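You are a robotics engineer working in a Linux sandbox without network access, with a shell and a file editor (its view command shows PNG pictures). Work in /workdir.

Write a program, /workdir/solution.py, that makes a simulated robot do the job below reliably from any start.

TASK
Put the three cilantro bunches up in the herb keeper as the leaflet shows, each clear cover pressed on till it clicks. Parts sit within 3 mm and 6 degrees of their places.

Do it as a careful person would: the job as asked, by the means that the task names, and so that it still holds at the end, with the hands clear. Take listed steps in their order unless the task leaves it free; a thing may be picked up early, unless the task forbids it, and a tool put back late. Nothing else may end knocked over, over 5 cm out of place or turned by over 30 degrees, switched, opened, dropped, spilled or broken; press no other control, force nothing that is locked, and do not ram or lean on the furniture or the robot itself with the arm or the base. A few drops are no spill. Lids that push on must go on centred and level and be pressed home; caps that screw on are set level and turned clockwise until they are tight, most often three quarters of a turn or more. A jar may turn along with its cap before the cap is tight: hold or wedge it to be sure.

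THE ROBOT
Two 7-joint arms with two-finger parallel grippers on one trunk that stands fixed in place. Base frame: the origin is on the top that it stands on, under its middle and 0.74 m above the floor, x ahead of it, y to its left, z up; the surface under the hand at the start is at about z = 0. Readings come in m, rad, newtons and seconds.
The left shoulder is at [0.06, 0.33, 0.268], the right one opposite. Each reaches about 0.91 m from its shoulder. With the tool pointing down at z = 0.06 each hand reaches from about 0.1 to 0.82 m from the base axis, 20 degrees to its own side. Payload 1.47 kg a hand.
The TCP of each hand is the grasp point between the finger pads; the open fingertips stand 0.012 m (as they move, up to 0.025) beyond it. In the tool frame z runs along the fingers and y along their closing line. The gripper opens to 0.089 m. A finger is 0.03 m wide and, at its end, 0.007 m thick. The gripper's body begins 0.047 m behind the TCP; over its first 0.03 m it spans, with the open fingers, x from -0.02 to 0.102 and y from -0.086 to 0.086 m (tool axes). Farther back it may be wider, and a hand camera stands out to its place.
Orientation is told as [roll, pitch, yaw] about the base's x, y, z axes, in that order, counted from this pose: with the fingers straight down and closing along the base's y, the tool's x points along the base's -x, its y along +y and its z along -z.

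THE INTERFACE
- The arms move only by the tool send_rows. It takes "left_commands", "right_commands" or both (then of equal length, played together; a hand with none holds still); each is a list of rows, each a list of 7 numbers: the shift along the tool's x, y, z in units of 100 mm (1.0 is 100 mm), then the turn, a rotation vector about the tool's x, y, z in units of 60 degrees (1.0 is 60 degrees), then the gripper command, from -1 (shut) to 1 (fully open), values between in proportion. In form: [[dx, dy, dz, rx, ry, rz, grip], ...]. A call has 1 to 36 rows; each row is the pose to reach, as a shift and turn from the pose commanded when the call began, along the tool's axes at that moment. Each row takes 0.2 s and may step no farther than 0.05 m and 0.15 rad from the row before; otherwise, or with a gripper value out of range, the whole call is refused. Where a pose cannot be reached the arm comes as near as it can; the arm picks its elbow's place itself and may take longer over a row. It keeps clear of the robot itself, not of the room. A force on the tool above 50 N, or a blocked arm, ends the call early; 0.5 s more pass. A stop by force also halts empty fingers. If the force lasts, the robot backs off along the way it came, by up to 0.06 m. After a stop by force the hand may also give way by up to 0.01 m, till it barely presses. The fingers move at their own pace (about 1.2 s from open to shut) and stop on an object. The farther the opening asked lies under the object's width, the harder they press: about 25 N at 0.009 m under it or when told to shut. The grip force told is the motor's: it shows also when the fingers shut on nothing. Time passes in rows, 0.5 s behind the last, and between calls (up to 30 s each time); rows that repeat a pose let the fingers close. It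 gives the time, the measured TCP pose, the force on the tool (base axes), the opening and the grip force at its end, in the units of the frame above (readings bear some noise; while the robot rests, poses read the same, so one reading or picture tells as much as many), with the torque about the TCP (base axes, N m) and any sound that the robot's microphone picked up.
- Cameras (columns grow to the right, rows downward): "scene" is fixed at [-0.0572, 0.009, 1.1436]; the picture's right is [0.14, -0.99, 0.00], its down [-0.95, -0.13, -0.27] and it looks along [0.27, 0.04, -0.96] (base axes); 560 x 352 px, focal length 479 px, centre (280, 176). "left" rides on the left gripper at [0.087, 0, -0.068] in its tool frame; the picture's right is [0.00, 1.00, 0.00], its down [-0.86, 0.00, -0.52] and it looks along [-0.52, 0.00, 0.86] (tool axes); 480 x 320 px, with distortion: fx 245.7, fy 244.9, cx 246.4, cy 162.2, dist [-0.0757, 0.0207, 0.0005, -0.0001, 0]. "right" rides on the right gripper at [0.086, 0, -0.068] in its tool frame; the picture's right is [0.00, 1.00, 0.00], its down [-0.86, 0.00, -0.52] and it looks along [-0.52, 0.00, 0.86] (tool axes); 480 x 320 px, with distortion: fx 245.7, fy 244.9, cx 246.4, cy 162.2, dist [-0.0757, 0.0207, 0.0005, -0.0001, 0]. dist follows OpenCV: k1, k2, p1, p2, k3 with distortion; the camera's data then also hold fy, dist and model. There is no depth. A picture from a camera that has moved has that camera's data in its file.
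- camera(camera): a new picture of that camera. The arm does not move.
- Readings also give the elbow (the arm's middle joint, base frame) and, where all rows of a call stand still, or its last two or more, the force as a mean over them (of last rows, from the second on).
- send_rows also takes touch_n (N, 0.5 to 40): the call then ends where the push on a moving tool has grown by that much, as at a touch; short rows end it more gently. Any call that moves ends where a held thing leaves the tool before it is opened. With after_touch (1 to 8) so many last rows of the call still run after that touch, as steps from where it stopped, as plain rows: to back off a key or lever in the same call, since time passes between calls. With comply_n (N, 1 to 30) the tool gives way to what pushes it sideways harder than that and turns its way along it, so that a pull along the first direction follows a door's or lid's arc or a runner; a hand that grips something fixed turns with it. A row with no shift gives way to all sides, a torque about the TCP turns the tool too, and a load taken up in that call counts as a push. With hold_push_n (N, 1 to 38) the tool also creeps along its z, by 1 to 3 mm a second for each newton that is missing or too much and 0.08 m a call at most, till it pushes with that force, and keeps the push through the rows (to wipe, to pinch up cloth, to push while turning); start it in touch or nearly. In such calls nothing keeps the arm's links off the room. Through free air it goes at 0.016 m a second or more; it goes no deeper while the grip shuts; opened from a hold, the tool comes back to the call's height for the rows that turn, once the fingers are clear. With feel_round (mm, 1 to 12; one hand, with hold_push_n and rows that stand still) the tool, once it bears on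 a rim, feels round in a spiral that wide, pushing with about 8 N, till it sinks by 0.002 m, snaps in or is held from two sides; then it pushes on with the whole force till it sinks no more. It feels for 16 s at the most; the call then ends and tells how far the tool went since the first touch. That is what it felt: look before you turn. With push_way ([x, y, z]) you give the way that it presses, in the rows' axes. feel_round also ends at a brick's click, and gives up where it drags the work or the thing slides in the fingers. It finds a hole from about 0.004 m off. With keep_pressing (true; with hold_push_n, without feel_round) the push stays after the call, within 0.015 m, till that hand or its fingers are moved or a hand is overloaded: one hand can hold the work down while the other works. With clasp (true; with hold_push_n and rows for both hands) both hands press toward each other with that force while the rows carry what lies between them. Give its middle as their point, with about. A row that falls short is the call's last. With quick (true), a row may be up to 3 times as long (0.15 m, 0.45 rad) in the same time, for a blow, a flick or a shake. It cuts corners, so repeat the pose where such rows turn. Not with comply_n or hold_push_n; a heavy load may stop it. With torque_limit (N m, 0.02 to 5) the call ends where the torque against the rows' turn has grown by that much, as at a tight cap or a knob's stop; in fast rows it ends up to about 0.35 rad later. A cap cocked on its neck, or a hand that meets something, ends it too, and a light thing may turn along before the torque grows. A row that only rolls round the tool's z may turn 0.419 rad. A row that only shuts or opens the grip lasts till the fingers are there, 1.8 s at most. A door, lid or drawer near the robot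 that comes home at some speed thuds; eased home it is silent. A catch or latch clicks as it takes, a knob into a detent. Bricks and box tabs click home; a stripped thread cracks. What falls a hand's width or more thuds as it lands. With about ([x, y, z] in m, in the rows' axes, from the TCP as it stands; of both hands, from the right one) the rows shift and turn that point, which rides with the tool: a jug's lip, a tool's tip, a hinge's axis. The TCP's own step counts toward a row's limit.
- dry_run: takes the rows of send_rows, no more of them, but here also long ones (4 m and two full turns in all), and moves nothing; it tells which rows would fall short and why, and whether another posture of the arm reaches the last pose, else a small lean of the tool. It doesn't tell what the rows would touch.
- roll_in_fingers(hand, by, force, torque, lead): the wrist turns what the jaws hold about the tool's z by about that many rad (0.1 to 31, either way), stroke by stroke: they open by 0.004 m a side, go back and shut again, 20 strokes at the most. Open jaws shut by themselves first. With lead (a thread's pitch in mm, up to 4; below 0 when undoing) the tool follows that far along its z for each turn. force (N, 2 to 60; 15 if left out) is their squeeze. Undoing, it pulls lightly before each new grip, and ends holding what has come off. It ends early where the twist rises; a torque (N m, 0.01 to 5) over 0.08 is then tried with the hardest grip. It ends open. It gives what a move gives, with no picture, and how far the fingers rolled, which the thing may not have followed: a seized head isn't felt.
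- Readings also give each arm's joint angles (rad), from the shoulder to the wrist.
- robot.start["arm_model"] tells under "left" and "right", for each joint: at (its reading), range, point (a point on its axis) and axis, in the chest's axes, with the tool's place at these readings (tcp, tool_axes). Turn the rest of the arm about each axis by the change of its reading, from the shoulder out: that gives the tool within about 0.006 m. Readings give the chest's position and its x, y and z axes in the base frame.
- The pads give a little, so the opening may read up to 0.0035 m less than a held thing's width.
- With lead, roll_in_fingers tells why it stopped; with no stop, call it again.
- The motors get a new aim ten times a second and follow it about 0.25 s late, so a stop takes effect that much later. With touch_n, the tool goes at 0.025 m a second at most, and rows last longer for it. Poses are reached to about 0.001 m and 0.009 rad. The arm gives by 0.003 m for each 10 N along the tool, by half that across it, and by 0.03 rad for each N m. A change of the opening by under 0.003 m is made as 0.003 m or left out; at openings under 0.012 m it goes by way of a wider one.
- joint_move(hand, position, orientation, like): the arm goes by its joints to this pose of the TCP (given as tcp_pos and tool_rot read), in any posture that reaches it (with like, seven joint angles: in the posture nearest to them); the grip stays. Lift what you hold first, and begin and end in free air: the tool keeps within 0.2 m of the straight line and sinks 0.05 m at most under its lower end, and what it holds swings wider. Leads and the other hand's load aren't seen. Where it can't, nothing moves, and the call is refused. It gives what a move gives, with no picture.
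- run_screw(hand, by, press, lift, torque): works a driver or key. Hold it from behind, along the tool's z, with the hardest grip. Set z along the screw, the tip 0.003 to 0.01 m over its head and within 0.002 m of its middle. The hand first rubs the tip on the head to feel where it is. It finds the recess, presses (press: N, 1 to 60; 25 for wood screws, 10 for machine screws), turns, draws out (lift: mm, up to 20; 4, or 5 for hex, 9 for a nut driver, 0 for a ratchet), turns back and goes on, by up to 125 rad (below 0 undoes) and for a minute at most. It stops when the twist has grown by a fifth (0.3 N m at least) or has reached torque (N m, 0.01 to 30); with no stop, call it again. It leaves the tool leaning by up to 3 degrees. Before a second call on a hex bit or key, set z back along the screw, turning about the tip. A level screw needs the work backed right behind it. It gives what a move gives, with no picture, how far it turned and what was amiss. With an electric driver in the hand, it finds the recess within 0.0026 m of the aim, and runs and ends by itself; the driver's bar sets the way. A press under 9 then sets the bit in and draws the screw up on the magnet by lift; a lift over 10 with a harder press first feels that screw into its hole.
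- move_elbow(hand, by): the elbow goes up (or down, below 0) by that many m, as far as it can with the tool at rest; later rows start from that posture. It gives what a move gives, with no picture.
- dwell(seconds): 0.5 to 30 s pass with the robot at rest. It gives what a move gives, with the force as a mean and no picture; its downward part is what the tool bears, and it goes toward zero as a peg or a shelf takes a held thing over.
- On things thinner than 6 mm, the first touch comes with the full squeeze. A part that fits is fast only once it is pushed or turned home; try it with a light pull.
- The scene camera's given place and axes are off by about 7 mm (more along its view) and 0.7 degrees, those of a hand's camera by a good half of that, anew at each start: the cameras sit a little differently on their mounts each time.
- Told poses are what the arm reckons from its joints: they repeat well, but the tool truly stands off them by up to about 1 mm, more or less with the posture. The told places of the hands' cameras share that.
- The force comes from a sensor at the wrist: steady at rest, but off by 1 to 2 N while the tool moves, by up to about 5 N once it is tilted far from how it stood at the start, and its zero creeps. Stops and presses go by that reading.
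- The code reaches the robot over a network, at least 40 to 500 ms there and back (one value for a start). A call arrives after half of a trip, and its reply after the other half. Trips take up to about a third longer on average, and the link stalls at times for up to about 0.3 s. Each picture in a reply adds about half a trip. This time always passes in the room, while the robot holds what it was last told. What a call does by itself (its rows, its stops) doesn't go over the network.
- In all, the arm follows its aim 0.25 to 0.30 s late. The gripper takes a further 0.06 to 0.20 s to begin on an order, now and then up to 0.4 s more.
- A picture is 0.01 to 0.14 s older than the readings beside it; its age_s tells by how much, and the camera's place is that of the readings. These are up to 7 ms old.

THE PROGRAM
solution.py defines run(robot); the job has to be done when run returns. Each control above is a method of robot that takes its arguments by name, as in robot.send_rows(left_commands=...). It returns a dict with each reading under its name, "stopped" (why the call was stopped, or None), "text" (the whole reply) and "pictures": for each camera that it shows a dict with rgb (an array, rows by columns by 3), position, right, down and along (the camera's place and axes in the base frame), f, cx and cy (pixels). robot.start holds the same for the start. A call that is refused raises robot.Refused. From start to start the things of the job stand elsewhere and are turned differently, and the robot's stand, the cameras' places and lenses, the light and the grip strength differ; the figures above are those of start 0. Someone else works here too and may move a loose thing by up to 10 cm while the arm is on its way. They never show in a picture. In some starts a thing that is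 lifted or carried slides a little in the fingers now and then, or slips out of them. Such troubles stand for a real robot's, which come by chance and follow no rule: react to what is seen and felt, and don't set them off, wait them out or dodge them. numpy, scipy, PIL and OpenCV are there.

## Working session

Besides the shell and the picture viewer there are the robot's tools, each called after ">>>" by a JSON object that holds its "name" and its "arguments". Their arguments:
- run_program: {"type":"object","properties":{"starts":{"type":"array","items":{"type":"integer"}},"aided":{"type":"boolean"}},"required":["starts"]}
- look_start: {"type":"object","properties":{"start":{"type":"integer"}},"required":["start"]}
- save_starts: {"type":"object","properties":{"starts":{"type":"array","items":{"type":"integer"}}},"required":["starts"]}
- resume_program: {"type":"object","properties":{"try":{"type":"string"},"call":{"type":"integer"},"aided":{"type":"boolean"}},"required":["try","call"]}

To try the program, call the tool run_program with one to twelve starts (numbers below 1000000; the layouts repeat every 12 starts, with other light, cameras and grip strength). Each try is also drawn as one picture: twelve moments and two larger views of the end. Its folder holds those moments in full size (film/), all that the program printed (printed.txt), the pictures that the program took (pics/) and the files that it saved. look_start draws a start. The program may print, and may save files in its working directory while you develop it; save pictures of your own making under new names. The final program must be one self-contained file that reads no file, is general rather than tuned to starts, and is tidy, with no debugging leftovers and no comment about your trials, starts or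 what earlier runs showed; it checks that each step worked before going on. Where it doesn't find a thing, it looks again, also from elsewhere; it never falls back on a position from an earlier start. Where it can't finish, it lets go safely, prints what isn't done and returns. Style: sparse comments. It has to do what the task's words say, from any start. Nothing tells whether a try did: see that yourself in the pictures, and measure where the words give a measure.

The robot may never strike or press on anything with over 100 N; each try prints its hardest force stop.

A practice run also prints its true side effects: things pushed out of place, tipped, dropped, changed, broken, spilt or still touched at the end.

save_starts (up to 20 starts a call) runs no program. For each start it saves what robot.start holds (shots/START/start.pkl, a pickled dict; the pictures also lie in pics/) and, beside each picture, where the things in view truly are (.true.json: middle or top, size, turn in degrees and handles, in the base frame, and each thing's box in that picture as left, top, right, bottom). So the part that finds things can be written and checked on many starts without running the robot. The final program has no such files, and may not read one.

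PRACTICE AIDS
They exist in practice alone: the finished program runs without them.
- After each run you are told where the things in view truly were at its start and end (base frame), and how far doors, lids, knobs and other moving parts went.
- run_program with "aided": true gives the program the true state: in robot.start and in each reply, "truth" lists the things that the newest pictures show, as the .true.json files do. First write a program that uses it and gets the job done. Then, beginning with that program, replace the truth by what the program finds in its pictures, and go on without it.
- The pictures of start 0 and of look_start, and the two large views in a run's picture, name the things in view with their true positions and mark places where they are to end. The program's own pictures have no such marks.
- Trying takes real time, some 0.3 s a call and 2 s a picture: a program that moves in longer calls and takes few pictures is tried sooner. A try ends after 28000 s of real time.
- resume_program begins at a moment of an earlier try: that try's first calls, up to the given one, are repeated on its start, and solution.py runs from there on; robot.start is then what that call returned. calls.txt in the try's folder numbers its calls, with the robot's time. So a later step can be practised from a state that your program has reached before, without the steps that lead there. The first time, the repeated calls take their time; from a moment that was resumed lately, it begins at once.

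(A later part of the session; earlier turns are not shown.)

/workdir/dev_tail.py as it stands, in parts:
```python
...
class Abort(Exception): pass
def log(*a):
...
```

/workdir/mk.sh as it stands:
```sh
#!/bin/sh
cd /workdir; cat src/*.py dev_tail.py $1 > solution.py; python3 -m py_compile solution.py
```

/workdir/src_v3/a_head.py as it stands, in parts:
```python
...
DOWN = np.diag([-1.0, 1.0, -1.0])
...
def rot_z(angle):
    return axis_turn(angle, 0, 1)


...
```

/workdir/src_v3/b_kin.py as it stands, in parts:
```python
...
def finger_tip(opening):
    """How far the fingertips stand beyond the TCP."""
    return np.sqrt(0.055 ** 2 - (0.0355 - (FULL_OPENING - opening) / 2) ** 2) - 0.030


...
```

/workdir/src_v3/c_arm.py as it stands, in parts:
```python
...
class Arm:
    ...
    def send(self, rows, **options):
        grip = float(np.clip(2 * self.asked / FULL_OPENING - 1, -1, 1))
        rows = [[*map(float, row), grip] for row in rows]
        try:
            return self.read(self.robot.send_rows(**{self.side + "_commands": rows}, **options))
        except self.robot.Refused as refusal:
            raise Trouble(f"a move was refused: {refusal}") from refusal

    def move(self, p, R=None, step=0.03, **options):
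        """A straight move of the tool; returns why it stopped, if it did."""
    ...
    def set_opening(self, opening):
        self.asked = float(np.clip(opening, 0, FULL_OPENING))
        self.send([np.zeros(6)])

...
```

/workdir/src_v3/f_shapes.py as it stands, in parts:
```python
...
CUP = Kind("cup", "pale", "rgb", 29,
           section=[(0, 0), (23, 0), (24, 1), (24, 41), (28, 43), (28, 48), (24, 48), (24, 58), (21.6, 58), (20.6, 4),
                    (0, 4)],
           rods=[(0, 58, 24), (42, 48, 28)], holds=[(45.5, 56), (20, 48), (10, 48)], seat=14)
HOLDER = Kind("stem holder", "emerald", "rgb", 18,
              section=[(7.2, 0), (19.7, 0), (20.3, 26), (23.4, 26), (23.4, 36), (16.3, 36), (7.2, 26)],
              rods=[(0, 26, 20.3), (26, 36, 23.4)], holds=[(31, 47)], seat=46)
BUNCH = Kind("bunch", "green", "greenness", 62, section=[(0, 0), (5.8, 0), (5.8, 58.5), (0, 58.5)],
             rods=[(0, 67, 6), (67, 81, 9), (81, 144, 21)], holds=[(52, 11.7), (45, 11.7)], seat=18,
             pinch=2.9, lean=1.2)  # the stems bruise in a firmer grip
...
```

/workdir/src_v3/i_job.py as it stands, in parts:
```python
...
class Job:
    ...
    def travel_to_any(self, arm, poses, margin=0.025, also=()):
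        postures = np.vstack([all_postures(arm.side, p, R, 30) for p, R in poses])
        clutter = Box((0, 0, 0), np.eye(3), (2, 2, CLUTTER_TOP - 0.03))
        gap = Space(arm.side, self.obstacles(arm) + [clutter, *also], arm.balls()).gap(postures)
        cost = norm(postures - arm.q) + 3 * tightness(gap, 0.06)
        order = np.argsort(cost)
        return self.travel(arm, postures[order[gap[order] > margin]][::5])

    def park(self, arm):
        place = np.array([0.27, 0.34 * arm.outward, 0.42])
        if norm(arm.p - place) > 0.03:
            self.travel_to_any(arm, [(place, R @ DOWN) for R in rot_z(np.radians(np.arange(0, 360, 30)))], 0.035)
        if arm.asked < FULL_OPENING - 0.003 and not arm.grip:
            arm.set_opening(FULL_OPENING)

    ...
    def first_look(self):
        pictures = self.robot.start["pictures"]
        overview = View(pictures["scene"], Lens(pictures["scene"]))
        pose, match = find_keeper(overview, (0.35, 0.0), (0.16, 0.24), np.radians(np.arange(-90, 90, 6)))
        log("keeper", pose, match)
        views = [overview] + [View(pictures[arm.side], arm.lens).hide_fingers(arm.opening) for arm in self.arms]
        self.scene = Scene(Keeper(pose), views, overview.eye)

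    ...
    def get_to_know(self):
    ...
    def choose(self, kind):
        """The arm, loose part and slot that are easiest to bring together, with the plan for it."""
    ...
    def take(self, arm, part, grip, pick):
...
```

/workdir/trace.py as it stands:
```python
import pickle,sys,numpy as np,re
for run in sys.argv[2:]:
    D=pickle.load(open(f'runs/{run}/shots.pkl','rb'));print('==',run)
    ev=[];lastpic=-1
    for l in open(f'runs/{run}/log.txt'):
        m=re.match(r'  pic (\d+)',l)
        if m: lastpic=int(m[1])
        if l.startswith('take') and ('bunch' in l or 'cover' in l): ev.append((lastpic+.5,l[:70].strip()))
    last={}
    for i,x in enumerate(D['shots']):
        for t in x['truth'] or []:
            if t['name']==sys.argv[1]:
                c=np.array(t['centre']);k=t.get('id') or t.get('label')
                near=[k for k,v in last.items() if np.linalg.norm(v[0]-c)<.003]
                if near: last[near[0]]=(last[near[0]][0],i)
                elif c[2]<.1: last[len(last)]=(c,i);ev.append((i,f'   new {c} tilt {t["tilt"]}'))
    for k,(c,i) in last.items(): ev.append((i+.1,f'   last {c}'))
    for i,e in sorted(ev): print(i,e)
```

>>> {"name": "run_program", "arguments": {"starts": [9,4], "aided": true}}

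```text
start 9: the program ran to its end; ended at 142 s after 63 calls; force stops 0; side effects: keeper bunch0 is still touched; picture: runs/020_start9/film.png
truly, at the start (base frame, m): keeper cup middle [0.254, 0.137, 0.039], turned -88.0 degrees; stem holder middle [0.398, 0.114, 0.028], turned 32.0 degrees; cilantro bunch middle [0.3, -0.306, 0.03], turned -92.0 degrees; keeper cup middle [0.23, 0.209, 0.039], turned -176.0 degrees; stem holder middle [0.344, 0.23, 0.028], turned 152.0 degrees; cilantro bunch middle [0.297, -0.381, 0.03], turned -92.0 degrees; keeper cup middle [0.205, 0.311, 0.039], turned 169.0 degrees; stem holder middle [0.37, 0.346, 0.028], turned -78.0 degrees; cilantro bunch middle [0.294, -0.455, 0.03], turned -92.0 degrees; clear cover middle [0.428, -0.269, 0.038], turned -7.0 degrees; clear cover middle [0.42, -0.36, 0.038], turned -109.0 degrees; clear cover middle [0.484, -0.47, 0.038], turned -32.0 degrees; cup board middle [0.306, 0.229, 0.005], turned -88.0 degrees; herb keeper leaflet middle [0.605, 0.159, 0.133], turned -82.0 degrees; herb keeper base middle [0.35, -0.074, 0.016], turned -90.0 degrees; herb board middle [0.35, -0.383, 0.011], turned -92.0 degrees
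truly, at the end (base frame, m): keeper cup middle [0.254, 0.137, 0.039], turned -88.0 degrees; stem holder middle [0.398, 0.114, 0.028], turned 32.0 degrees; cilantro bunch middle [0.299, -0.305, 0.157], turned -93.0 degrees; keeper cup middle [0.23, 0.209, 0.039], turned -176.0 degrees; stem holder middle [0.344, 0.23, 0.028], turned 152.0 degrees; cilantro bunch middle [0.297, -0.381, 0.03], turned -92.0 degrees; keeper cup middle [0.205, 0.311, 0.039], turned 169.0 degrees; stem holder middle [0.37, 0.346, 0.028], turned -78.0 degrees; cilantro bunch middle [0.294, -0.455, 0.03], turned -92.0 degrees; clear cover middle [0.428, -0.272, 0.038], turned -96.0 degrees; clear cover middle [0.419, -0.359, 0.038], turned 164.0 degrees; herb board middle [0.35, -0.383, 0.011], turned -92.0 degrees; herb keeper base middle [0.35, -0.074, 0.016], turned -90.0 degrees; cup board middle [0.306, 0.229, 0.005], turned -88.0 degrees
EXC <run_path>.Abort: ok

start 4: the program ran to its end; ended at 150 s after 65 calls; force stops 0; side effects: keeper bunch1 is still touched; picture: runs/020_start4/film.png
truly, at the start (base frame, m): keeper cup middle [0.193, 0.099, 0.035], turned -99.0 degrees; stem holder middle [0.413, 0.129, 0.028], turned 25.0 degrees; cilantro bunch middle [0.285, -0.311, 0.03], turned -85.0 degrees; keeper cup middle [0.26, 0.226, 0.039], turned -90.0 degrees; stem holder middle [0.339, 0.329, 0.028], turned -13.0 degrees; cilantro bunch middle [0.291, -0.386, 0.03], turned -85.0 degrees; keeper cup middle [0.227, 0.312, 0.039], turned 134.0 degrees; stem holder middle [0.436, 0.336, 0.023], turned 54.0 degrees; cilantro bunch middle [0.298, -0.461, 0.03], turned -85.0 degrees; clear cover middle [0.413, -0.286, 0.038], turned 57.0 degrees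; clear cover middle [0.469, -0.366, 0.038], turned -166.0 degrees; clear cover middle [0.484, -0.48, 0.038], turned -43.0 degrees; herb keeper base middle [0.35, -0.074, 0.016], turned -90.0 degrees; cup board middle [0.315, 0.226, 0.005], turned -90.0 degrees; herb keeper leaflet middle [0.584, 0.059, 0.133], turned -91.0 degrees; herb board middle [0.344, -0.381, 0.011], turned -85.0 degrees
truly, at the end (base frame, m): keeper cup middle [0.193, 0.099, 0.035], turned -99.0 degrees; stem holder middle [0.413, 0.129, 0.028], turned 25.0 degrees; cilantro bunch middle [0.285, -0.311, 0.03], turned -85.0 degrees; keeper cup middle [0.26, 0.226, 0.039], turned -90.0 degrees; stem holder middle [0.339, 0.329, 0.028], turned -13.0 degrees; cilantro bunch middle [0.291, -0.386, 0.156], turned -85.0 degrees; keeper cup middle [0.227, 0.312, 0.039], turned 134.0 degrees; stem holder middle [0.436, 0.336, 0.023], turned 54.0 degrees; cilantro bunch middle [0.298, -0.461, 0.03], turned -85.0 degrees; clear cover middle [0.404, -0.231, 0.033], turned 101.0 degrees; clear cover middle [0.423, -0.382, 0.038], turned -161.0 degrees; clear cover middle [0.489, -0.483, 0.037], turned -38.0 degrees; herb board middle [0.344, -0.381, 0.011], turned -85.0 degrees; herb keeper base middle [0.35, -0.074, 0.016], turned -90.0 degrees; cup board middle [0.315, 0.226, 0.005], turned -90.0 degrees
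EXC <run_path>.Abort: ok
```

```bash
cd /workdir; for s in 9 4; do sed -n '/^take/,/^Trace/p' runs/020_start$s/log.txt | grep -v "^travel\|MOVED" | cut -c1-300; done
```

```text
take right bunch [0.2882, -0.3047, 0.0302] [0.9988, -0.0475, 0.0123] grip [0.0097, 0.0, 0.0103] [0.9659, 0.0, -0.2588] costs 0.4583 0.4537 R [-0.2467, 0.0117, -0.969] [0.9679, -0.0461, -0.2469]
send 1 {} p [0.3111, -0.3057, 0.1609] F [-0.2, 0.4, 0.0] open 0.036 t 116.1 [([0.428, -0.269, 0.038], 90), ([0.42, -0.36, 0.038], 90), ([0.484, -0.47, 0.038], 90), ([0.35, -0.383, 0.011], 0)]
  pic 20 call 52
confirm bunch [0.2904, -0.3051, 0.0293] [0.9973, -0.0581, 0.0456] 1 met 0.6524 0.0
   TRUE before bunch [0.3, -0.306, 0.03] tilt 90 est-true [0.5, 0.9, -0.3] 89.2
send 17 {'touch_n': 4} p [0.2935, -0.3052, 0.0805] F [0.2, 0.6, 0.0] open 0.036 t 120.8 [([0.428, -0.269, 0.038], 90), ([0.42, -0.36, 0.038], 90), ([0.484, -0.47, 0.038], 90), ([0.35, -0.383, 0.011], 0)]
send 27 {'touch_n': 3.5} p [0.2832, -0.3043, 0.0421] F [0.3, 0.4, 0.0] open 0.036 t 127.0 [([0.428, -0.269, 0.038], 90), ([0.42, -0.36, 0.038], 90), ([0.484, -0.47, 0.038], 90), ([0.35, -0.383, 0.011], 0)]
at part [-0.5164, 0.0221, 0.1579] [0.3, 0.4, 0.0]
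send 1 {} p [0.2841, -0.3045, 0.042] F [0.3, 0.1, -0.1] open 0.0178 t 128.4 [([0.428, -0.269, 0.038], 90), ([0.42, -0.36, 0.038], 90), ([0.484, -0.47, 0.038], 90), ([0.35, -0.383, 0.011], 0)]
send 1 {} p [0.2841, -0.3045, 0.0419] F [0.2, 0.0, 0.0] open 0.0112 t 129.6 [([0.428, -0.269, 0.038], 90), ([0.42, -0.36, 0.038], 90), ([0.485, -0.47, 0.038], 90), ([0.35, -0.383, 0.011], 0)]
shut 0.0112 6.6 [0.2, 0.0, 0.0]
send 11 {} p [0.2833, -0.3042, 0.1693] F [-0.1, 0.5, -0.5] open 0.0112 t 132.5 [([0.428, -0.272, 0.038], 90), ([0.419, -0.359, 0.038], 90), ([0.988, -0.375, 0.028], 90), ([0.35, -0.383, 0.011], 0)]
lifted 0.0112 6.3 [-0.1, 0.5, -0.5]
send 5 {} p [0.2834, -0.3042, 0.169] F [-0.1, 0.4, -0.5] open 0.0112 t 134.2 [([0.428, -0.272, 0.038], 90), ([0.419, -0.359, 0.038], 90), ([1.198, -0.336, 0.028], 90), ([0.35, -0.383, 0.011], 0)]
send 5 {} p [0.2834, -0.3042, 0.169] F [0.1, 0.6, -0.4] open 0.0112 t 136.0 [([0.428, -0.272, 0.038], 90), ([0.419, -0.359, 0.038], 90), ([1.315, -0.315, 0.028], 90), ([0.35, -0.383, 0.011], 0)]
send 5 {} p [0.2834, -0.3042, 0.169] F [0.0, 0.5, -0.4] open 0.0112 t 137.8 [([0.428, -0.272, 0.038], 90), ([0.419, -0.359, 0.038], 90), ([1.342, -0.31, 0.028], 90), ([0.35, -0.383, 0.011], 0)]
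send 5 {} p [0.2834, -0.3042, 0.169] F [0.0, 0.6, -0.4] open 0.0112 t 139.5 [([0.428, -0.272, 0.038], 90), ([0.419, -0.359, 0.038], 90), ([1.342, -0.31, 0.028], 90), ([0.35, -0.383, 0.011], 0)]
  pic 21 call 62
send 5 {} p [0.2834, -0.3042, 0.169] F [0.0, 0.6, -0.4] open 0.0112 t 141.6 [([0.428, -0.272, 0.038], 90), ([0.419, -0.359, 0.038], 90), ([0.35, -0.383, 0.011], 0)]
Traceback (most recent call last):
take right bunch [0.2816, -0.3861, 0.0298] [0.9961, 0.0882, 0.0043] grip [-0.0091, 0.0, 0.0127] [-0.9063, 0.0, -0.4226] costs 0.651 0.3389 R [-0.4171, -0.0369, -0.9081] [-0.9046, -0.0801, 0.4187]
send 1 {} p [0.3326, -0.382, 0.1625] F [-0.4, 0.8, 0.8] open 0.0356 t 126.1 [([0.413, -0.286, 0.038], 90), ([0.469, -0.366, 0.038], 90), ([0.484, -0.48, 0.038], 90), ([0.344, -0.381, 0.011], 0)]
  pic 20 call 54
confirm bunch [0.2814, -0.3861, 0.0287] [0.996, 0.0883, 0.0155] 1 met 0.7766 0.8947
   TRUE before bunch [0.291, -0.386, 0.03] tilt 90 est-true [0.5, 0.6, 0.4] 89.1
send 18 {'touch_n': 4} p [0.2943, -0.3848, 0.082] F [-0.4, 0.2, 0.9] open 0.0356 t 130.7 [([0.413, -0.286, 0.038], 90), ([0.469, -0.366, 0.038], 90), ([0.484, -0.48, 0.038], 90), ([0.344, -0.381, 0.011], 0)]
send 27 {'touch_n': 3.5} p [0.2783, -0.3863, 0.0454] F [-0.6, 0.2, 0.7] open 0.0356 t 136.7 [([0.413, -0.286, 0.038], 90), ([0.469, -0.366, 0.038], 90), ([0.484, -0.48, 0.038], 90), ([0.344, -0.381, 0.011], 0)]
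at part [-0.1504, 0.2128, -0.114] [-0.6, 0.2, 0.7]
send 1 {} p [0.2783, -0.3863, 0.0453] F [-0.4, 0.0, 0.8] open 0.0175 t 137.9 [([0.413, -0.286, 0.038], 90), ([0.469, -0.366, 0.038], 90), ([0.484, -0.48, 0.038], 90), ([0.344, -0.381, 0.011], 0)]
send 1 {} p [0.2782, -0.3863, 0.0452] F [-0.5, 0.2, 0.7] open 0.0112 t 138.9 [([0.413, -0.286, 0.038], 90), ([0.468, -0.367, 0.038], 90), ([0.491, -0.485, 0.038], 90), ([0.344, -0.381, 0.011], 0)]
shut 0.0112 8.5 [-0.5, 0.2, 0.7]
send 11 {} p [0.2785, -0.3865, 0.1716] F [-0.9, 0.7, 0.4] open 0.0112 t 141.7 [([0.404, -0.231, 0.033], 94), ([0.423, -0.382, 0.038], 90), ([0.489, -0.483, 0.037], 90), ([0.344, -0.381, 0.011], 0)]
lifted 0.0112 9.1 [-0.9, 0.7, 0.4]
send 5 {} p [0.2784, -0.3866, 0.1713] F [-0.6, 0.8, 0.4] open 0.0112 t 143.3 [([0.404, -0.231, 0.033], 94), ([0.423, -0.382, 0.038], 90), ([0.489, -0.483, 0.037], 90), ([0.344, -0.381, 0.011], 0)]
send 5 {} p [0.2784, -0.3866, 0.1713] F [-0.5, 0.7, 0.5] open 0.0112 t 144.9 [([0.404, -0.231, 0.033], 94), ([0.423, -0.382, 0.038], 90), ([0.489, -0.483, 0.037], 90), ([0.344, -0.381, 0.011], 0)]
send 5 {} p [0.2784, -0.3865, 0.1712] F [-1.0, 0.5, 0.5] open 0.0112 t 146.5 [([0.404, -0.231, 0.033], 94), ([0.423, -0.382, 0.038], 90), ([0.489, -0.483, 0.037], 90), ([0.344, -0.381, 0.011], 0)]
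send 5 {} p [0.2784, -0.3865, 0.1712] F [-0.9, 0.6, 0.6] open 0.0112 t 148.1 [([0.404, -0.231, 0.033], 94), ([0.423, -0.382, 0.038], 90), ([0.489, -0.483, 0.037], 90), ([0.344, -0.381, 0.011], 0)]
  pic 21 call 64
send 5 {} p [0.2784, -0.3865, 0.1712] F [-0.9, 0.9, 0.7] open 0.0112 t 149.8 [([0.404, -0.231, 0.033], 94), ([0.423, -0.382, 0.038], 90), ([0.489, -0.483, 0.037], 90), ([0.344, -0.381, 0.011], 0)]
Traceback (most recent call last):
```

```bash
cd /workdir; cat > e5.py <<'E'
def show(tag,r): log(tag,round(r['time_s'],2),r['right_opening'],r['right_contact_force'],[(t['centre'],t['tilt']) for t in TRUTH[0] if t['name'] in('clear cover','herb board')],[t['centre'] for t in TRUTH[0] if t['name']=='cilantro bunch'][0])
def shut_on(s,grip):
    for o in (.0177,.014,.0108):
        s.set_opening(o);show('open',s.reply)
        for _ in range(2): show('  ',s.robot.dwell(seconds=.5))
    for _ in range(4): show('  ',s.robot.dwell(seconds=.5))
    s.set_opening(.0078);show('pinch',s.reply)
    for _ in range(4): show('  ',s.robot.dwell(seconds=.5))
    s.grip=grip;return True
Arm.shut_on=shut_on
def work(self):
    self.get_to_know();sc=self.scene
    sc.slots=[[CUP,HOLDER] for _ in range(3)]
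    arm,part,slot,(_,grip,pick,put)=self.choose(BUNCH)
    self.take(arm,part,grip,pick)
    for _ in range(3): show('lifted',self.robot.dwell(seconds=.5))
    raise Abort('ok')
Job.work=work
E
./mk.sh e5.py
```

```text
(no output)
```

>>> {"name": "run_program", "arguments": {"starts": [9], "aided": true}}

```text
start 9: the program ran to its end; ended at 160 s after 76 calls; force stops 0; side effects: keeper bunch2 is still touched; picture: runs/021_start9/film.png
truly, at the start (base frame, m): keeper cup middle [0.254, 0.137, 0.039], turned -88.0 degrees; stem holder middle [0.398, 0.114, 0.028], turned 32.0 degrees; cilantro bunch middle [0.3, -0.306, 0.03], turned -92.0 degrees; keeper cup middle [0.23, 0.209, 0.039], turned -176.0 degrees; stem holder middle [0.344, 0.23, 0.028], turned 152.0 degrees; cilantro bunch middle [0.297, -0.381, 0.03], turned -92.0 degrees; keeper cup middle [0.205, 0.311, 0.039], turned 169.0 degrees; stem holder middle [0.37, 0.346, 0.028], turned -78.0 degrees; cilantro bunch middle [0.294, -0.455, 0.03], turned -92.0 degrees; clear cover middle [0.428, -0.269, 0.038], turned -7.0 degrees; clear cover middle [0.42, -0.36, 0.038], turned -109.0 degrees; clear cover middle [0.484, -0.47, 0.038], turned -32.0 degrees; cup board middle [0.306, 0.229, 0.005], turned -88.0 degrees; herb keeper leaflet middle [0.605, 0.159, 0.133], turned -82.0 degrees; herb keeper base middle [0.35, -0.074, 0.016], turned -90.0 degrees; herb board middle [0.35, -0.383, 0.011], turned -92.0 degrees
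truly, at the end (base frame, m): keeper cup middle [0.254, 0.137, 0.039], turned -88.0 degrees; stem holder middle [0.398, 0.114, 0.028], turned 32.0 degrees; cilantro bunch middle [0.3, -0.306, 0.03], turned -92.0 degrees; keeper cup middle [0.23, 0.209, 0.039], turned -176.0 degrees; stem holder middle [0.344, 0.23, 0.028], turned 152.0 degrees; cilantro bunch middle [0.297, -0.38, 0.029], turned -93.0 degrees; keeper cup middle [0.205, 0.311, 0.039], turned 169.0 degrees; stem holder middle [0.37, 0.346, 0.028], turned -78.0 degrees; cilantro bunch middle [0.294, -0.454, 0.154], turned -92.0 degrees; clear cover middle [0.428, -0.27, 0.038], turned -96.0 degrees; clear cover middle [0.408, -0.356, 0.038], turned 165.0 degrees; herb board middle [0.35, -0.383, 0.011], turned -92.0 degrees; herb keeper base middle [0.35, -0.074, 0.016], turned -90.0 degrees; cup board middle [0.306, 0.229, 0.005], turned -88.0 degrees
EXC <run_path>.Abort: ok
```

```bash
cd /workdir; for s in 9; do sed -n '/^take/,/^Trace/p' runs/021_start$s/log.txt | grep -v "^travel\|MOVED" | cut -c1-220; done; python3 trace.py "clear cover" 019_start{0,3,8,10,11} 015_start{1,2,7} | grep -B1 -A5 "==\|take right bunch" | grep -v "take right cover\|--" | cut -c1-60 | awk '/==/{n=0} {n++; if(n<14) print}' | paste -sd' ' | sed 's/==/\n==/g; s/  */ /g; s/ tilt//g'
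```

```text
take right bunch [0.2827, -0.4521, 0.0326] [0.9915, 0.0307, 0.1266] grip [-0.0097, 0.0, 0.0103] [-0.9659, 0.0, -0.2588] costs 0.2083 0.4399 R [-0.1344, -0.0042, -0.9909] [-0.9904, -0.0306, 0.1345]
  pic 20 call 52
confirm bunch [0.283, -0.4546, 0.0315] [0.993, -0.0285, 0.1143] 1 met 0.7603 0.8727
   TRUE before bunch [0.294, -0.455, 0.03] tilt 90 est-true [-0.5, 0.0, -2.1] 88.7
at part [0.0481, 0.3489, 0.0672] [-0.1, 0.2, 0.1]
open 131.7 0.0178 [-0.3, 0.3, 0.1] [([0.428, -0.269, 0.038], 90), ([0.42, -0.36, 0.038], 90), ([0.484, -0.47, 0.038], 90), ([0.35, -0.383, 0.011], 0)] [0.3, -0.306, 0.03]
   132.9 0.0178 [-0.2, 0.2, 0.1] [([0.428, -0.269, 0.038], 90), ([0.42, -0.36, 0.038], 90), ([0.484, -0.47, 0.038], 90), ([0.35, -0.383, 0.011], 0)] [0.3, -0.306, 0.03]
   134.1 0.0178 [-0.2, 0.3, 0.1] [([0.428, -0.269, 0.038], 90), ([0.42, -0.36, 0.038], 90), ([0.484, -0.47, 0.038], 90), ([0.35, -0.383, 0.011], 0)] [0.3, -0.306, 0.03]
open 135.6 0.014 [-0.1, 0.3, 0.1] [([0.428, -0.269, 0.038], 90), ([0.42, -0.36, 0.038], 90), ([0.484, -0.47, 0.038], 90), ([0.35, -0.383, 0.011], 0)] [0.3, -0.306, 0.03]
   136.8 0.014 [-0.2, 0.2, 0.1] [([0.428, -0.269, 0.038], 90), ([0.42, -0.36, 0.038], 90), ([0.484, -0.47, 0.038], 90), ([0.35, -0.383, 0.011], 0)] [0.3, -0.306, 0.03]
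   138.0 0.014 [-0.1, 0.3, 0.1] [([0.428, -0.269, 0.038], 90), ([0.42, -0.36, 0.038], 90), ([0.484, -0.47, 0.038], 90), ([0.35, -0.383, 0.011], 0)] [0.3, -0.306, 0.03]
  STOP call 61 send_rows stopped in row 1 (right hand): the held thing left the tool; the commanded pose is now the measured one [0.101, -0.824, -0.068, 2.14, -0.052, 1.824, -0.476] [-0.902, -0.187, 0.471, 2.833, -0.01, 
open 139.8 0.0112 [-0.1, 0.2, 0.2] [([0.428, -0.269, 0.038], 90), ([0.419, -0.359, 0.038], 90), ([0.558, -0.455, 0.028], 90), ([0.35, -0.383, 0.011], 0)] [0.3, -0.306, 0.03]
   141.0 0.0112 [-0.2, 0.2, 0.2] [([0.428, -0.27, 0.038], 90), ([0.408, -0.356, 0.038], 90), ([0.808, -0.409, 0.028], 90), ([0.35, -0.383, 0.011], 0)] [0.3, -0.306, 0.03]
   142.2 0.0112 [-0.1, 0.2, 0.2] [([0.428, -0.27, 0.038], 90), ([0.408, -0.356, 0.038], 90), ([1.007, -0.374, 0.028], 90), ([0.35, -0.383, 0.011], 0)] [0.3, -0.306, 0.03]
   143.4 0.0112 [-0.1, 0.3, 0.1] [([0.428, -0.27, 0.038], 90), ([0.408, -0.356, 0.038], 90), ([1.164, -0.346, 0.028], 90), ([0.35, -0.383, 0.011], 0)] [0.3, -0.306, 0.03]
   144.6 0.0112 [-0.1, 0.3, 0.2] [([0.428, -0.27, 0.038], 90), ([0.408, -0.356, 0.038], 90), ([1.276, -0.326, 0.028], 90), ([0.35, -0.383, 0.011], 0)] [0.3, -0.306, 0.03]
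   145.8 0.0112 [-0.1, 0.3, 0.2] [([0.428, -0.27, 0.038], 90), ([0.408, -0.356, 0.038], 90), ([1.347, -0.313, 0.028], 90), ([0.35, -0.383, 0.011], 0)] [0.3, -0.306, 0.03]
   147.0 0.0112 [-0.1, 0.3, 0.1] [([0.428, -0.27, 0.038], 90), ([0.408, -0.356, 0.038], 90), ([1.376, -0.308, 0.028], 90), ([0.35, -0.383, 0.011], 0)] [0.3, -0.306, 0.03]
pinch 148.5 0.0105 [-0.2, 0.3, 0.2] [([0.428, -0.27, 0.038], 90), ([0.408, -0.356, 0.038], 90), ([1.376, -0.308, 0.028], 90), ([0.35, -0.383, 0.011], 0)] [0.3, -0.306, 0.03]
   149.7 0.0105 [-0.2, 0.4, 0.2] [([0.428, -0.27, 0.038], 90), ([0.408, -0.356, 0.038], 90), ([1.376, -0.308, 0.028], 90), ([0.35, -0.383, 0.011], 0)] [0.3, -0.306, 0.03]
   150.9 0.0105 [-0.1, 0.4, 0.0] [([0.428, -0.27, 0.038], 90), ([0.408, -0.356, 0.038], 90), ([1.376, -0.308, 0.028], 90), ([0.35, -0.383, 0.011], 0)] [0.3, -0.306, 0.03]
   152.1 0.0105 [-0.1, 0.4, 0.0] [([0.428, -0.27, 0.038], 90), ([0.408, -0.356, 0.038], 90), ([1.376, -0.308, 0.028], 90), ([0.35, -0.383, 0.011], 0)] [0.3, -0.306, 0.03]
   153.2 0.0105 [0.0, 0.4, 0.2] [([0.428, -0.27, 0.038], 90), ([0.408, -0.356, 0.038], 90), ([1.376, -0.308, 0.028], 90), ([0.35, -0.383, 0.011], 0)] [0.3, -0.306, 0.03]
lifted 0.0105 9.5 [0.0, 0.2, -0.4]
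lifted 157.4 0.0105 [0.1, 0.3, -0.4] [([0.428, -0.27, 0.038], 90), ([0.408, -0.356, 0.038], 90), ([1.376, -0.308, 0.028], 90), ([0.35, -0.383, 0.011], 0)] [0.3, -0.306, 0.03]
lifted 158.6 0.0105 [0.0, 0.3, -0.3] [([0.428, -0.27, 0.038], 90), ([0.408, -0.356, 0.038], 90), ([1.376, -0.308, 0.028], 90), ([0.35, -0.383, 0.011], 0)] [0.3, -0.306, 0.03]
lifted 159.8 0.0105 [0.0, 0.1, -0.3] [([0.428, -0.27, 0.038], 90), ([0.408, -0.356, 0.038], 90), ([1.376, -0.308, 0.028], 90), ([0.35, -0.383, 0.011], 0)] [0.3, -0.306, 0.03]
Traceback (most recent call last):

== 019_start0 0 new [ 0.371 -0.371 0.038] 90 0 new [ 0.388 -0.171 0.038] 90 0 new [ 0.399 -0.08 0.028] 90 49.5 take right bunch [0.2284, -0.1882, 0.0324] [0.999, -0.0 50.1 last [ 0.371 -0.371 0.038] 50.1 last [ 0.388 -0.171 0.038] 51 new [ 0.366 -0.373 0.038] 90 51 new [ 0.387 -0.165 0.038] 90 54.5 take right bunch [0.2273, -0.2629, 0.03] [0.9998, 0.003 59.5 take right bunch [0.2317, -0.3377, 0.0288] [0.9998, 0.0 65.1 last [ 0.366 -0.373 0.038] 68.1 last [ 0.387 -0.165 0.038] 
== 019_start3 0 new [ 0.25 -0.175 0.028] 90 0 new [ 0.421 -0.461 0.038] 90 0 new [ 0.446 -0.231 0.037] 89 51.5 take right bunch [0.2828, -0.4395, 0.0282] [1.0, -0.002 55.5 take right bunch [0.2819, -0.3636, 0.0291] [0.9999, 0.0 60.5 take right bunch [0.2818, -0.289, 0.0311] [0.9995, -0.0 65.5 take right bunch [0.2547, -0.4254, 0.0287] [0.9999, -0. 69.5 take right bunch [0.5711, -0.2904, 0.0193] [0.9997, 0.0 75.1 last [ 0.421 -0.461 0.038] 76 new [ 0.481 -0.376 0.038] 90 82.1 last [ 0.481 -0.376 0.038] 88.1 last [ 0.25 -0.175 0.028] 
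== 019_start8 0 new [ 0.432 -0.352 0.038] 90 0 new [ 0.45 -0.454 0.066] 0 0 new [ 0.496 -0.14 0.028] 90 53.5 take right bunch [0.2822, -0.2884, 0.031] [0.9999, -0.0 54.1 last [ 0.432 -0.352 0.038] 55 new [ 0.441 -0.303 0.038] 90 58.5 take right bunch [0.2839, -0.3632, 0.0291] [1.0, -0.004 63.5 take right bunch [0.2833, -0.4385, 0.0273] [0.9999, -0. 66.1 last [ 0.441 -0.303 0.038] 67 new [ 0.432 -0.356 0.038] 90 67.1 last [ 0.432 -0.356 0.038] 68 new [ 0.432 -0.359 0.038] 90 
== 019_start10 0 new [ 0.465 -0.233 0.038] 90 0 new [ 0.47 -0.478 0.038] 90 0 new [ 0.478 -0.391 0.038] 90 60.5 take right bunch [0.2812, -0.44, 0.0293] [0.9998, 0.003 61.1 last [ 0.465 -0.233 0.038] 62 new [ 0.46 -0.233 0.037] 89 65.5 take right bunch [0.2808, -0.2901, 0.0292] [0.9999, -0. 70.5 take right bunch [0.2816, -0.3655, 0.0311] [0.9994, -0. 76.1 last [ 0.46 -0.233 0.037] 79.1 last [ 0.47 -0.478 0.038] 79.1 last [ 0.478 -0.391 0.038] 82.1 last [ 0.473 -0.394 0.037] 
== 019_start11 0 new [ 0.438 -0.382 0.038] 90 0 new [ 0.465 -0.262 0.038] 90 0 new [ 0.472 -0.479 0.038] 90 139.5 take right bunch [0.2829, -0.4401, 0.0277] [0.9999, 0. 140.1 last [ 0.438 -0.382 0.038] 140.1 last [ 0.465 -0.262 0.038] 140.1 last [ 0.472 -0.479 0.038] 141 new [ 0.393 -0.384 0.038] 90 141 new [ 0.461 -0.259 0.038] 90 141 new [ 0.476 -0.482 0.037] 90 144.5 take right bunch [0.2828, -0.3646, 0.0279] [1.0, 0.003 145.1 last [ 0.393 -0.384 0.038] 
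== 015_start1 0 new [ 0.408 -0.287 0.038] 90 0 new [ 0.448 -0.503 0.037] 89 0 new [ 0.45 -0.164 0.028] 90 49.5 take right bunch [0.2892, -0.298, 0.0314] [1.0, -0.0008 56.5 take right bunch [0.2908, -0.4451, 0.0314] [0.9985, 0.0 61.5 take right bunch [0.2903, -0.3709, 0.0316] [0.9992, 0.0 71.5 take right bunch [0.5805, -0.2809, 0.019] [0.0006, 1.0, 76.5 take right bunch [0.1903, -0.1528, 0.017] [1.0, 0.002, 83.5 take right bunch [0.58, -0.281, 0.0186] [0.0, 1.0, -0.0 92.1 last [ 0.448 -0.503 0.037] 139.1 last [ 0.45 -0.164 0.028] 150 new [ 0.58 -0.193 0.056] 0 
== 015_start2 0 new [ 0.413 -0.12 0.028] 90 0 new [ 0.422 -0.418 0.038] 90 0 new [ 0.428 -0.314 0.038] 90 63.5 take right bunch [0.2344, -0.2585, 0.0318] [0.999, -0.0 64.1 last [ 0.422 -0.418 0.038] 64.1 last [ 0.428 -0.314 0.038] 65 new [ 0.424 -0.413 0.038] 90 65 new [ 0.429 -0.308 0.038] 89 70.5 take right bunch [0.2295, -0.4079, 0.0289] [0.9989, -0. 75.5 take right bunch [0.5534, -0.1761, 0.0182] [0.9996, 0.0 80.5 take left bunch [0.2332, -0.3329, 0.029] [0.9987, -0.05 89.1 last [ 0.429 -0.308 0.038] 
== 015_start7 0 new [ 0.435 -0.466 0.066] 0 0 new [ 0.447 -0.377 0.066] 0 0 new [ 0.483 -0.216 0.028] 90 76.5 take right bunch [0.2797, -0.3544, 0.03] [0.9898, -0.14 81.5 take right bunch [0.2881, -0.2801, 0.0309] [0.9905, -0. 87.1 last [ 0.447 -0.377 0.066] 461.1 last [ 0.435 -0.466 0.066]
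```

```bash
cd /workdir; cat > e5.py <<'E'
def show(tag,r): log(tag,round(r['time_s'],2),r['right_contact_force'][2],[(np.round(np.array(t['centre'])*1000).astype(int).tolist(),t['turn'] if 'turn' in t else t.get('yaw')) for t in TRUTH[0] if t['name'] in('clear cover',)])
def work(self):
    self.first_look();a=self.right;self.park(self.left);self.park(a);self.robot.camera(camera='scene')
    B=[t for t in TRUTH[0] if t['name']=='cilantro bunch'];y=np.mean([t['centre'][1] for t in B]);x=np.mean([t['centre'][0] for t in B])
    p=np.array([x-.02,y+.0375,.01+finger_tip(0)])
    a.set_opening(0);self.travel_to_any(a,[(p+.16*Z,R@DOWN) for R in rot_z(np.radians([0,180]))])
    self.robot.camera(camera='right')
    a.move(p+.01*Z,step=.02);show('above',a.reply)
    a.move(p-.004*Z,step=.0005,touch_n=1.5);show('touch',a.reply)
    a.send(np.zeros((3,6)),hold_push_n=10,keep_pressing=True);show('push',a.reply)
    for _ in range(5): show('  ',self.robot.dwell(seconds=.5))
    a.aim=(a.p,a.R);a.move(p+.03*Z);show('off',a.reply)
    for _ in range(2): show('  ',self.robot.dwell(seconds=2))
    a.move(p+.01*Z,step=.02);a.move(p-.004*Z,step=.0005,touch_n=3);show('touch',a.reply)
    for _ in range(2): show('  ',self.robot.dwell(seconds=1))
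    a.aim=(a.p,a.R);a.move(p+.03*Z);show('off',a.reply)
    raise Abort('ok')
Job.work=work
E
./mk.sh e5.py
```

```text
(no output)
```

>>> {"name": "run_program", "arguments": {"starts": [9,4,11], "aided": true}}

```text
start 9: the program ran to its end; ended at 43 s after 22 calls; force stops 0; side effects: none; picture: runs/022_start9/film.png
truly, at the start (base frame, m): keeper cup middle [0.254, 0.137, 0.039], turned -88.0 degrees; stem holder middle [0.398, 0.114, 0.028], turned 32.0 degrees; cilantro bunch middle [0.3, -0.306, 0.03], turned -92.0 degrees; keeper cup middle [0.23, 0.209, 0.039], turned -176.0 degrees; stem holder middle [0.344, 0.23, 0.028], turned 152.0 degrees; cilantro bunch middle [0.297, -0.381, 0.03], turned -92.0 degrees; keeper cup middle [0.205, 0.311, 0.039], turned 169.0 degrees; stem holder middle [0.37, 0.346, 0.028], turned -78.0 degrees; cilantro bunch middle [0.294, -0.455, 0.03], turned -92.0 degrees; clear cover middle [0.428, -0.269, 0.038], turned -7.0 degrees; clear cover middle [0.42, -0.36, 0.038], turned -109.0 degrees; clear cover middle [0.484, -0.47, 0.038], turned -32.0 degrees; cup board middle [0.306, 0.229, 0.005], turned -88.0 degrees; herb keeper leaflet middle [0.605, 0.159, 0.133], turned -82.0 degrees; herb keeper base middle [0.35, -0.074, 0.016], turned -90.0 degrees; herb board middle [0.35, -0.383, 0.011], turned -92.0 degrees
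truly, at the end (base frame, m): keeper cup middle [0.254, 0.137, 0.039], turned -88.0 degrees; stem holder middle [0.398, 0.114, 0.028], turned 32.0 degrees; cilantro bunch middle [0.3, -0.306, 0.03], turned -92.0 degrees; keeper cup middle [0.23, 0.209, 0.039], turned -176.0 degrees; stem holder middle [0.344, 0.23, 0.028], turned 152.0 degrees; cilantro bunch middle [0.297, -0.381, 0.03], turned -92.0 degrees; keeper cup middle [0.205, 0.311, 0.039], turned 169.0 degrees; stem holder middle [0.37, 0.346, 0.028], turned -78.0 degrees; cilantro bunch middle [0.294, -0.455, 0.03], turned -92.0 degrees; clear cover middle [0.428, -0.272, 0.038], turned -97.0 degrees; clear cover middle [0.416, -0.358, 0.038], turned 164.0 degrees; herb board middle [0.35, -0.383, 0.011], turned -92.0 degrees; herb keeper base middle [0.35, -0.074, 0.016], turned -90.0 degrees; cup board middle [0.306, 0.229, 0.005], turned -88.0 degrees
EXC <run_path>.Abort: ok

start 4: the program ran to its end; ended at 39 s after 22 calls; force stops 0; side effects: none; picture: runs/022_start4/film.png
truly, at the start (base frame, m): keeper cup middle [0.193, 0.099, 0.035], turned -99.0 degrees; stem holder middle [0.413, 0.129, 0.028], turned 25.0 degrees; cilantro bunch middle [0.285, -0.311, 0.03], turned -85.0 degrees; keeper cup middle [0.26, 0.226, 0.039], turned -90.0 degrees; stem holder middle [0.339, 0.329, 0.028], turned -13.0 degrees; cilantro bunch middle [0.291, -0.386, 0.03], turned -85.0 degrees; keeper cup middle [0.227, 0.312, 0.039], turned 134.0 degrees; stem holder middle [0.436, 0.336, 0.023], turned 54.0 degrees; cilantro bunch middle [0.298, -0.461, 0.03], turned -85.0 degrees; clear cover middle [0.413, -0.286, 0.038], turned 57.0 degrees; clear cover middle [0.469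, -0.366, 0.038], turned -166.0 degrees; clear cover middle [0.484, -0.48, 0.038], turned -43.0 degrees; herb keeper base middle [0.35, -0.074, 0.016], turned -90.0 degrees; cup board middle [0.315, 0.226, 0.005], turned -90.0 degrees; herb keeper leaflet middle [0.584, 0.059, 0.133], turned -91.0 degrees; herb board middle [0.344, -0.381, 0.011], turned -85.0 degrees
truly, at the end (base frame, m): keeper cup middle [0.193, 0.099, 0.035], turned -99.0 degrees; stem holder middle [0.413, 0.129, 0.028], turned 25.0 degrees; cilantro bunch middle [0.285, -0.311, 0.03], turned -85.0 degrees; keeper cup middle [0.26, 0.226, 0.039], turned -90.0 degrees; stem holder middle [0.339, 0.329, 0.028], turned -13.0 degrees; cilantro bunch middle [0.291, -0.386, 0.03], turned -85.0 degrees; keeper cup middle [0.227, 0.312, 0.039], turned 134.0 degrees; stem holder middle [0.436, 0.336, 0.023], turned 54.0 degrees; cilantro bunch middle [0.298, -0.461, 0.03], turned -85.0 degrees; clear cover middle [0.407, -0.255, 0.038], turned 101.0 degrees; clear cover middle [0.443, -0.375, 0.038], turned -161.0 degrees; clear cover middle [0.489, -0.483, 0.037], turned -38.0 degrees; herb board middle [0.344, -0.381, 0.011], turned -85.0 degrees; herb keeper base middle [0.35, -0.074, 0.016], turned -90.0 degrees; cup board middle [0.315, 0.226, 0.005], turned -90.0 degrees
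EXC <run_path>.Abort: ok

start 11: the program ran to its end; ended at 43 s after 22 calls; force stops 0; side effects: none; picture: runs/022_start11/film.png
truly, at the start (base frame, m): keeper cup middle [0.272, 0.11, 0.039], turned 11.0 degrees; stem holder middle [0.389, 0.108, 0.028], turned -59.0 degrees; cilantro bunch middle [0.292, -0.289, 0.03], turned -90.0 degrees; keeper cup middle [0.217, 0.192, 0.039], turned -110.0 degrees; stem holder middle [0.373, 0.376, 0.024], turned 22.0 degrees; cilantro bunch middle [0.292, -0.364, 0.03], turned -90.0 degrees; stem holder middle [0.345, 0.295, 0.028], turned 89.0 degrees; cilantro bunch middle [0.292, -0.439, 0.03], turned -90.0 degrees; clear cover middle [0.465, -0.262, 0.038], turned 147.0 degrees; clear cover middle [0.438, -0.382, 0.038], turned -174.0 degrees; clear cover middle [0.472, -0.479, 0.038], turned -45.0 degrees; herb keeper leaflet middle [0.608, 0.129, 0.133], turned -83.0 degrees; herb keeper base middle [0.35, -0.074, 0.016], turned -90.0 degrees; cup board middle [0.319, 0.229, 0.005], turned -91.0 degrees; herb board middle [0.345, -0.364, 0.011], turned -90.0 degrees
truly, at the end (base frame, m): keeper cup middle [0.272, 0.11, 0.039], turned 11.0 degrees; stem holder middle [0.389, 0.108, 0.028], turned -59.0 degrees; cilantro bunch middle [0.267, -0.301, 0.03], turned -90.0 degrees; keeper cup middle [0.217, 0.192, 0.039], turned -110.0 degrees; stem holder middle [0.373, 0.376, 0.024], turned 22.0 degrees; cilantro bunch middle [0.292, -0.364, 0.03], turned -90.0 degrees; keeper cup middle [0.26, 0.416, 0.026], turned 167.0 degrees; stem holder middle [0.345, 0.295, 0.028], turned 89.0 degrees; cilantro bunch middle [0.292, -0.439, 0.03], turned -90.0 degrees; clear cover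 middle [0.461, -0.259, 0.038], turned 145.0 degrees; clear cover middle [0.393, -0.384, 0.038], turned -178.0 degrees; clear cover middle [0.476, -0.482, 0.037], turned -37.0 degrees; herb board middle [0.345, -0.364, 0.011], turned -90.0 degrees; herb keeper base middle [0.35, -0.074, 0.016], turned -90.0 degrees; cup board middle [0.319, 0.229, 0.005], turned -91.0 degrees
EXC <run_path>.Abort: ok
```

```bash
cd /workdir; for s in 9 4 11; do echo == $s; sed -n '/^above/,/^Trace/p' runs/022_start$s/log.txt | grep -v "^travel\|MOVED" | cut -c1-160; done
```

```text
== 9
above 14.0 0.3 [([428, -269, 38], -7.0), ([420, -360, 38], -109.0), ([484, -470, 38], -32.0)]
touch 19.3 0.4 [([428, -269, 38], -96.0), ([420, -360, 38], 164.0), ([485, -470, 38], 14.0)]
push 20.7 10.6 [([428, -272, 38], -97.0), ([416, -358, 37], 164.0), ([683, -430, 28], 11.0)]
   21.9 10.7 [([428, -272, 38], -97.0), ([416, -358, 37], 164.0), ([898, -387, 28], 11.0)]
   23.1 10.8 [([428, -272, 38], -97.0), ([416, -358, 37], 164.0), ([1065, -354, 28], 11.0)]
   24.2 10.7 [([428, -272, 38], -97.0), ([416, -358, 37], 164.0), ([1187, -330, 28], 11.0)]
   25.5 10.7 [([428, -272, 38], -97.0), ([416, -358, 37], 164.0), ([1270, -313, 28], -169.0)]
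   26.6 10.7 [([428, -272, 38], -97.0), ([416, -358, 37], 164.0), ([1307, -306, 28], -169.0)]
off 27.8 0.2 [([428, -272, 38], -97.0), ([416, -358, 38], 164.0), ([1311, -305, 28], -169.0)]
   30.5 0.2 [([428, -272, 38], -97.0), ([416, -358, 38], 164.0), ([1311, -305, 28], -169.0)]
   33.1 0.3 [([428, -272, 38], -97.0), ([416, -358, 38], 164.0), ([1311, -305, 28], -169.0)]
touch 38.8 0.3 [([428, -272, 38], -97.0), ([416, -358, 37], 164.0), ([1311, -305, 28], -169.0)]
   40.5 0.3 [([428, -272, 38], -97.0), ([416, -358, 37], 164.0), ([1311, -305, 28], -169.0)]
   42.2 0.3 [([428, -272, 38], -97.0), ([416, -358, 37], 164.0), ([1311, -305, 28], -169.0)]
off 43.3 -0.2 [([428, -272, 38], -97.0), ([416, -358, 38], 164.0), ([1311, -305, 28], -169.0)]
Traceback (most recent call last):
== 4
above 11.9 0.0 [([413, -286, 38], 57.0), ([469, -366, 38], -166.0), ([484, -480, 38], -43.0)]
touch 17.2 0.2 [([413, -286, 38], 101.0), ([468, -367, 38], -161.0), ([490, -484, 38], -38.0)]
push 18.4 10.3 [([408, -258, 38], 101.0), ([443, -375, 38], -161.0), ([489, -483, 37], -38.0)]
   19.5 10.4 [([407, -255, 38], 101.0), ([443, -375, 38], -161.0), ([489, -483, 37], -38.0)]
   20.6 10.4 [([407, -255, 38], 101.0), ([443, -375, 38], -161.0), ([489, -483, 37], -38.0)]
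   21.6 10.2 [([407, -255, 38], 101.0), ([443, -375, 38], -161.0), ([489, -483, 37], -38.0)]
   22.7 10.3 [([407, -255, 38], 101.0), ([443, -375, 38], -161.0), ([489, -483, 37], -38.0)]
   23.7 10.0 [([407, -255, 38], 101.0), ([443, -375, 38], -161.0), ([489, -483, 37], -38.0)]
off 24.7 -0.3 [([407, -255, 38], 101.0), ([443, -375, 38], -161.0), ([489, -483, 37], -38.0)]
   27.3 -0.2 [([407, -255, 38], 101.0), ([443, -375, 38], -161.0), ([489, -483, 37], -38.0)]
   29.9 0.1 [([407, -255, 38], 101.0), ([443, -375, 38], -161.0), ([489, -483, 37], -38.0)]
touch 34.5 0.6 [([407, -255, 38], 101.0), ([443, -375, 38], -161.0), ([489, -483, 37], -38.0)]
   36.2 0.2 [([407, -255, 38], 101.0), ([443, -375, 38], -161.0), ([489, -483, 37], -38.0)]
   37.7 0.4 [([407, -255, 38], 101.0), ([443, -375, 38], -161.0), ([489, -483, 37], -38.0)]
off 38.7 0.0 [([407, -255, 38], 101.0), ([443, -375, 38], -161.0), ([489, -483, 37], -38.0)]
Traceback (most recent call last):
== 11
above 12.7 0.0 [([458, -257, 38], 147.0), ([427, -382, 38], -178.0), ([475, -481, 38], -37.0)]
touch 17.8 1.0 [([461, -259, 38], 145.0), ([393, -384, 38], -178.0), ([476, -482, 37], -37.0)]
push 19.3 11.3 [([461, -259, 38], 145.0), ([393, -384, 38], -178.0), ([476, -482, 37], -37.0)]
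   20.6 7.5 [([461, -259, 38], 145.0), ([393, -384, 38], -178.0), ([476, -482, 37], -37.0)]
   21.9 11.2 [([461, -259, 38], 145.0), ([393, -384, 38], -178.0), ([476, -482, 37], -37.0)]
   23.1 9.6 [([461, -259, 38], 145.0), ([393, -384, 38], -178.0), ([476, -482, 37], -37.0)]
   24.4 11.1 [([461, -259, 38], 145.0), ([393, -384, 38], -178.0), ([476, -482, 37], -37.0)]
   25.8 10.4 [([461, -259, 38], 145.0), ([393, -384, 38], -178.0), ([476, -482, 37], -37.0)]
off 27.0 -0.1 [([461, -259, 38], 145.0), ([393, -384, 38], -178.0), ([476, -482, 37], -37.0)]
   29.8 -0.1 [([461, -259, 38], 145.0), ([393, -384, 38], -178.0), ([476, -482, 37], -37.0)]
   32.6 -0.3 [([461, -259, 38], 145.0), ([393, -384, 38], -178.0), ([476, -482, 37], -37.0)]
touch 38.2 0.4 [([461, -259, 38], 145.0), ([393, -384, 38], -178.0), ([476, -482, 37], -37.0)]
   40.0 0.6 [([461, -259, 38], 145.0), ([393, -384, 38], -178.0), ([476, -482, 37], -37.0)]
   41.8 0.4 [([461, -259, 38], 145.0), ([393, -384, 38], -178.0), ([476, -482, 37], -37.0)]
off 42.8 -0.1 [([461, -259, 38], 145.0), ([393, -384, 38], -178.0), ([476, -482, 37], -37.0)]
Traceback (most recent call last):
```

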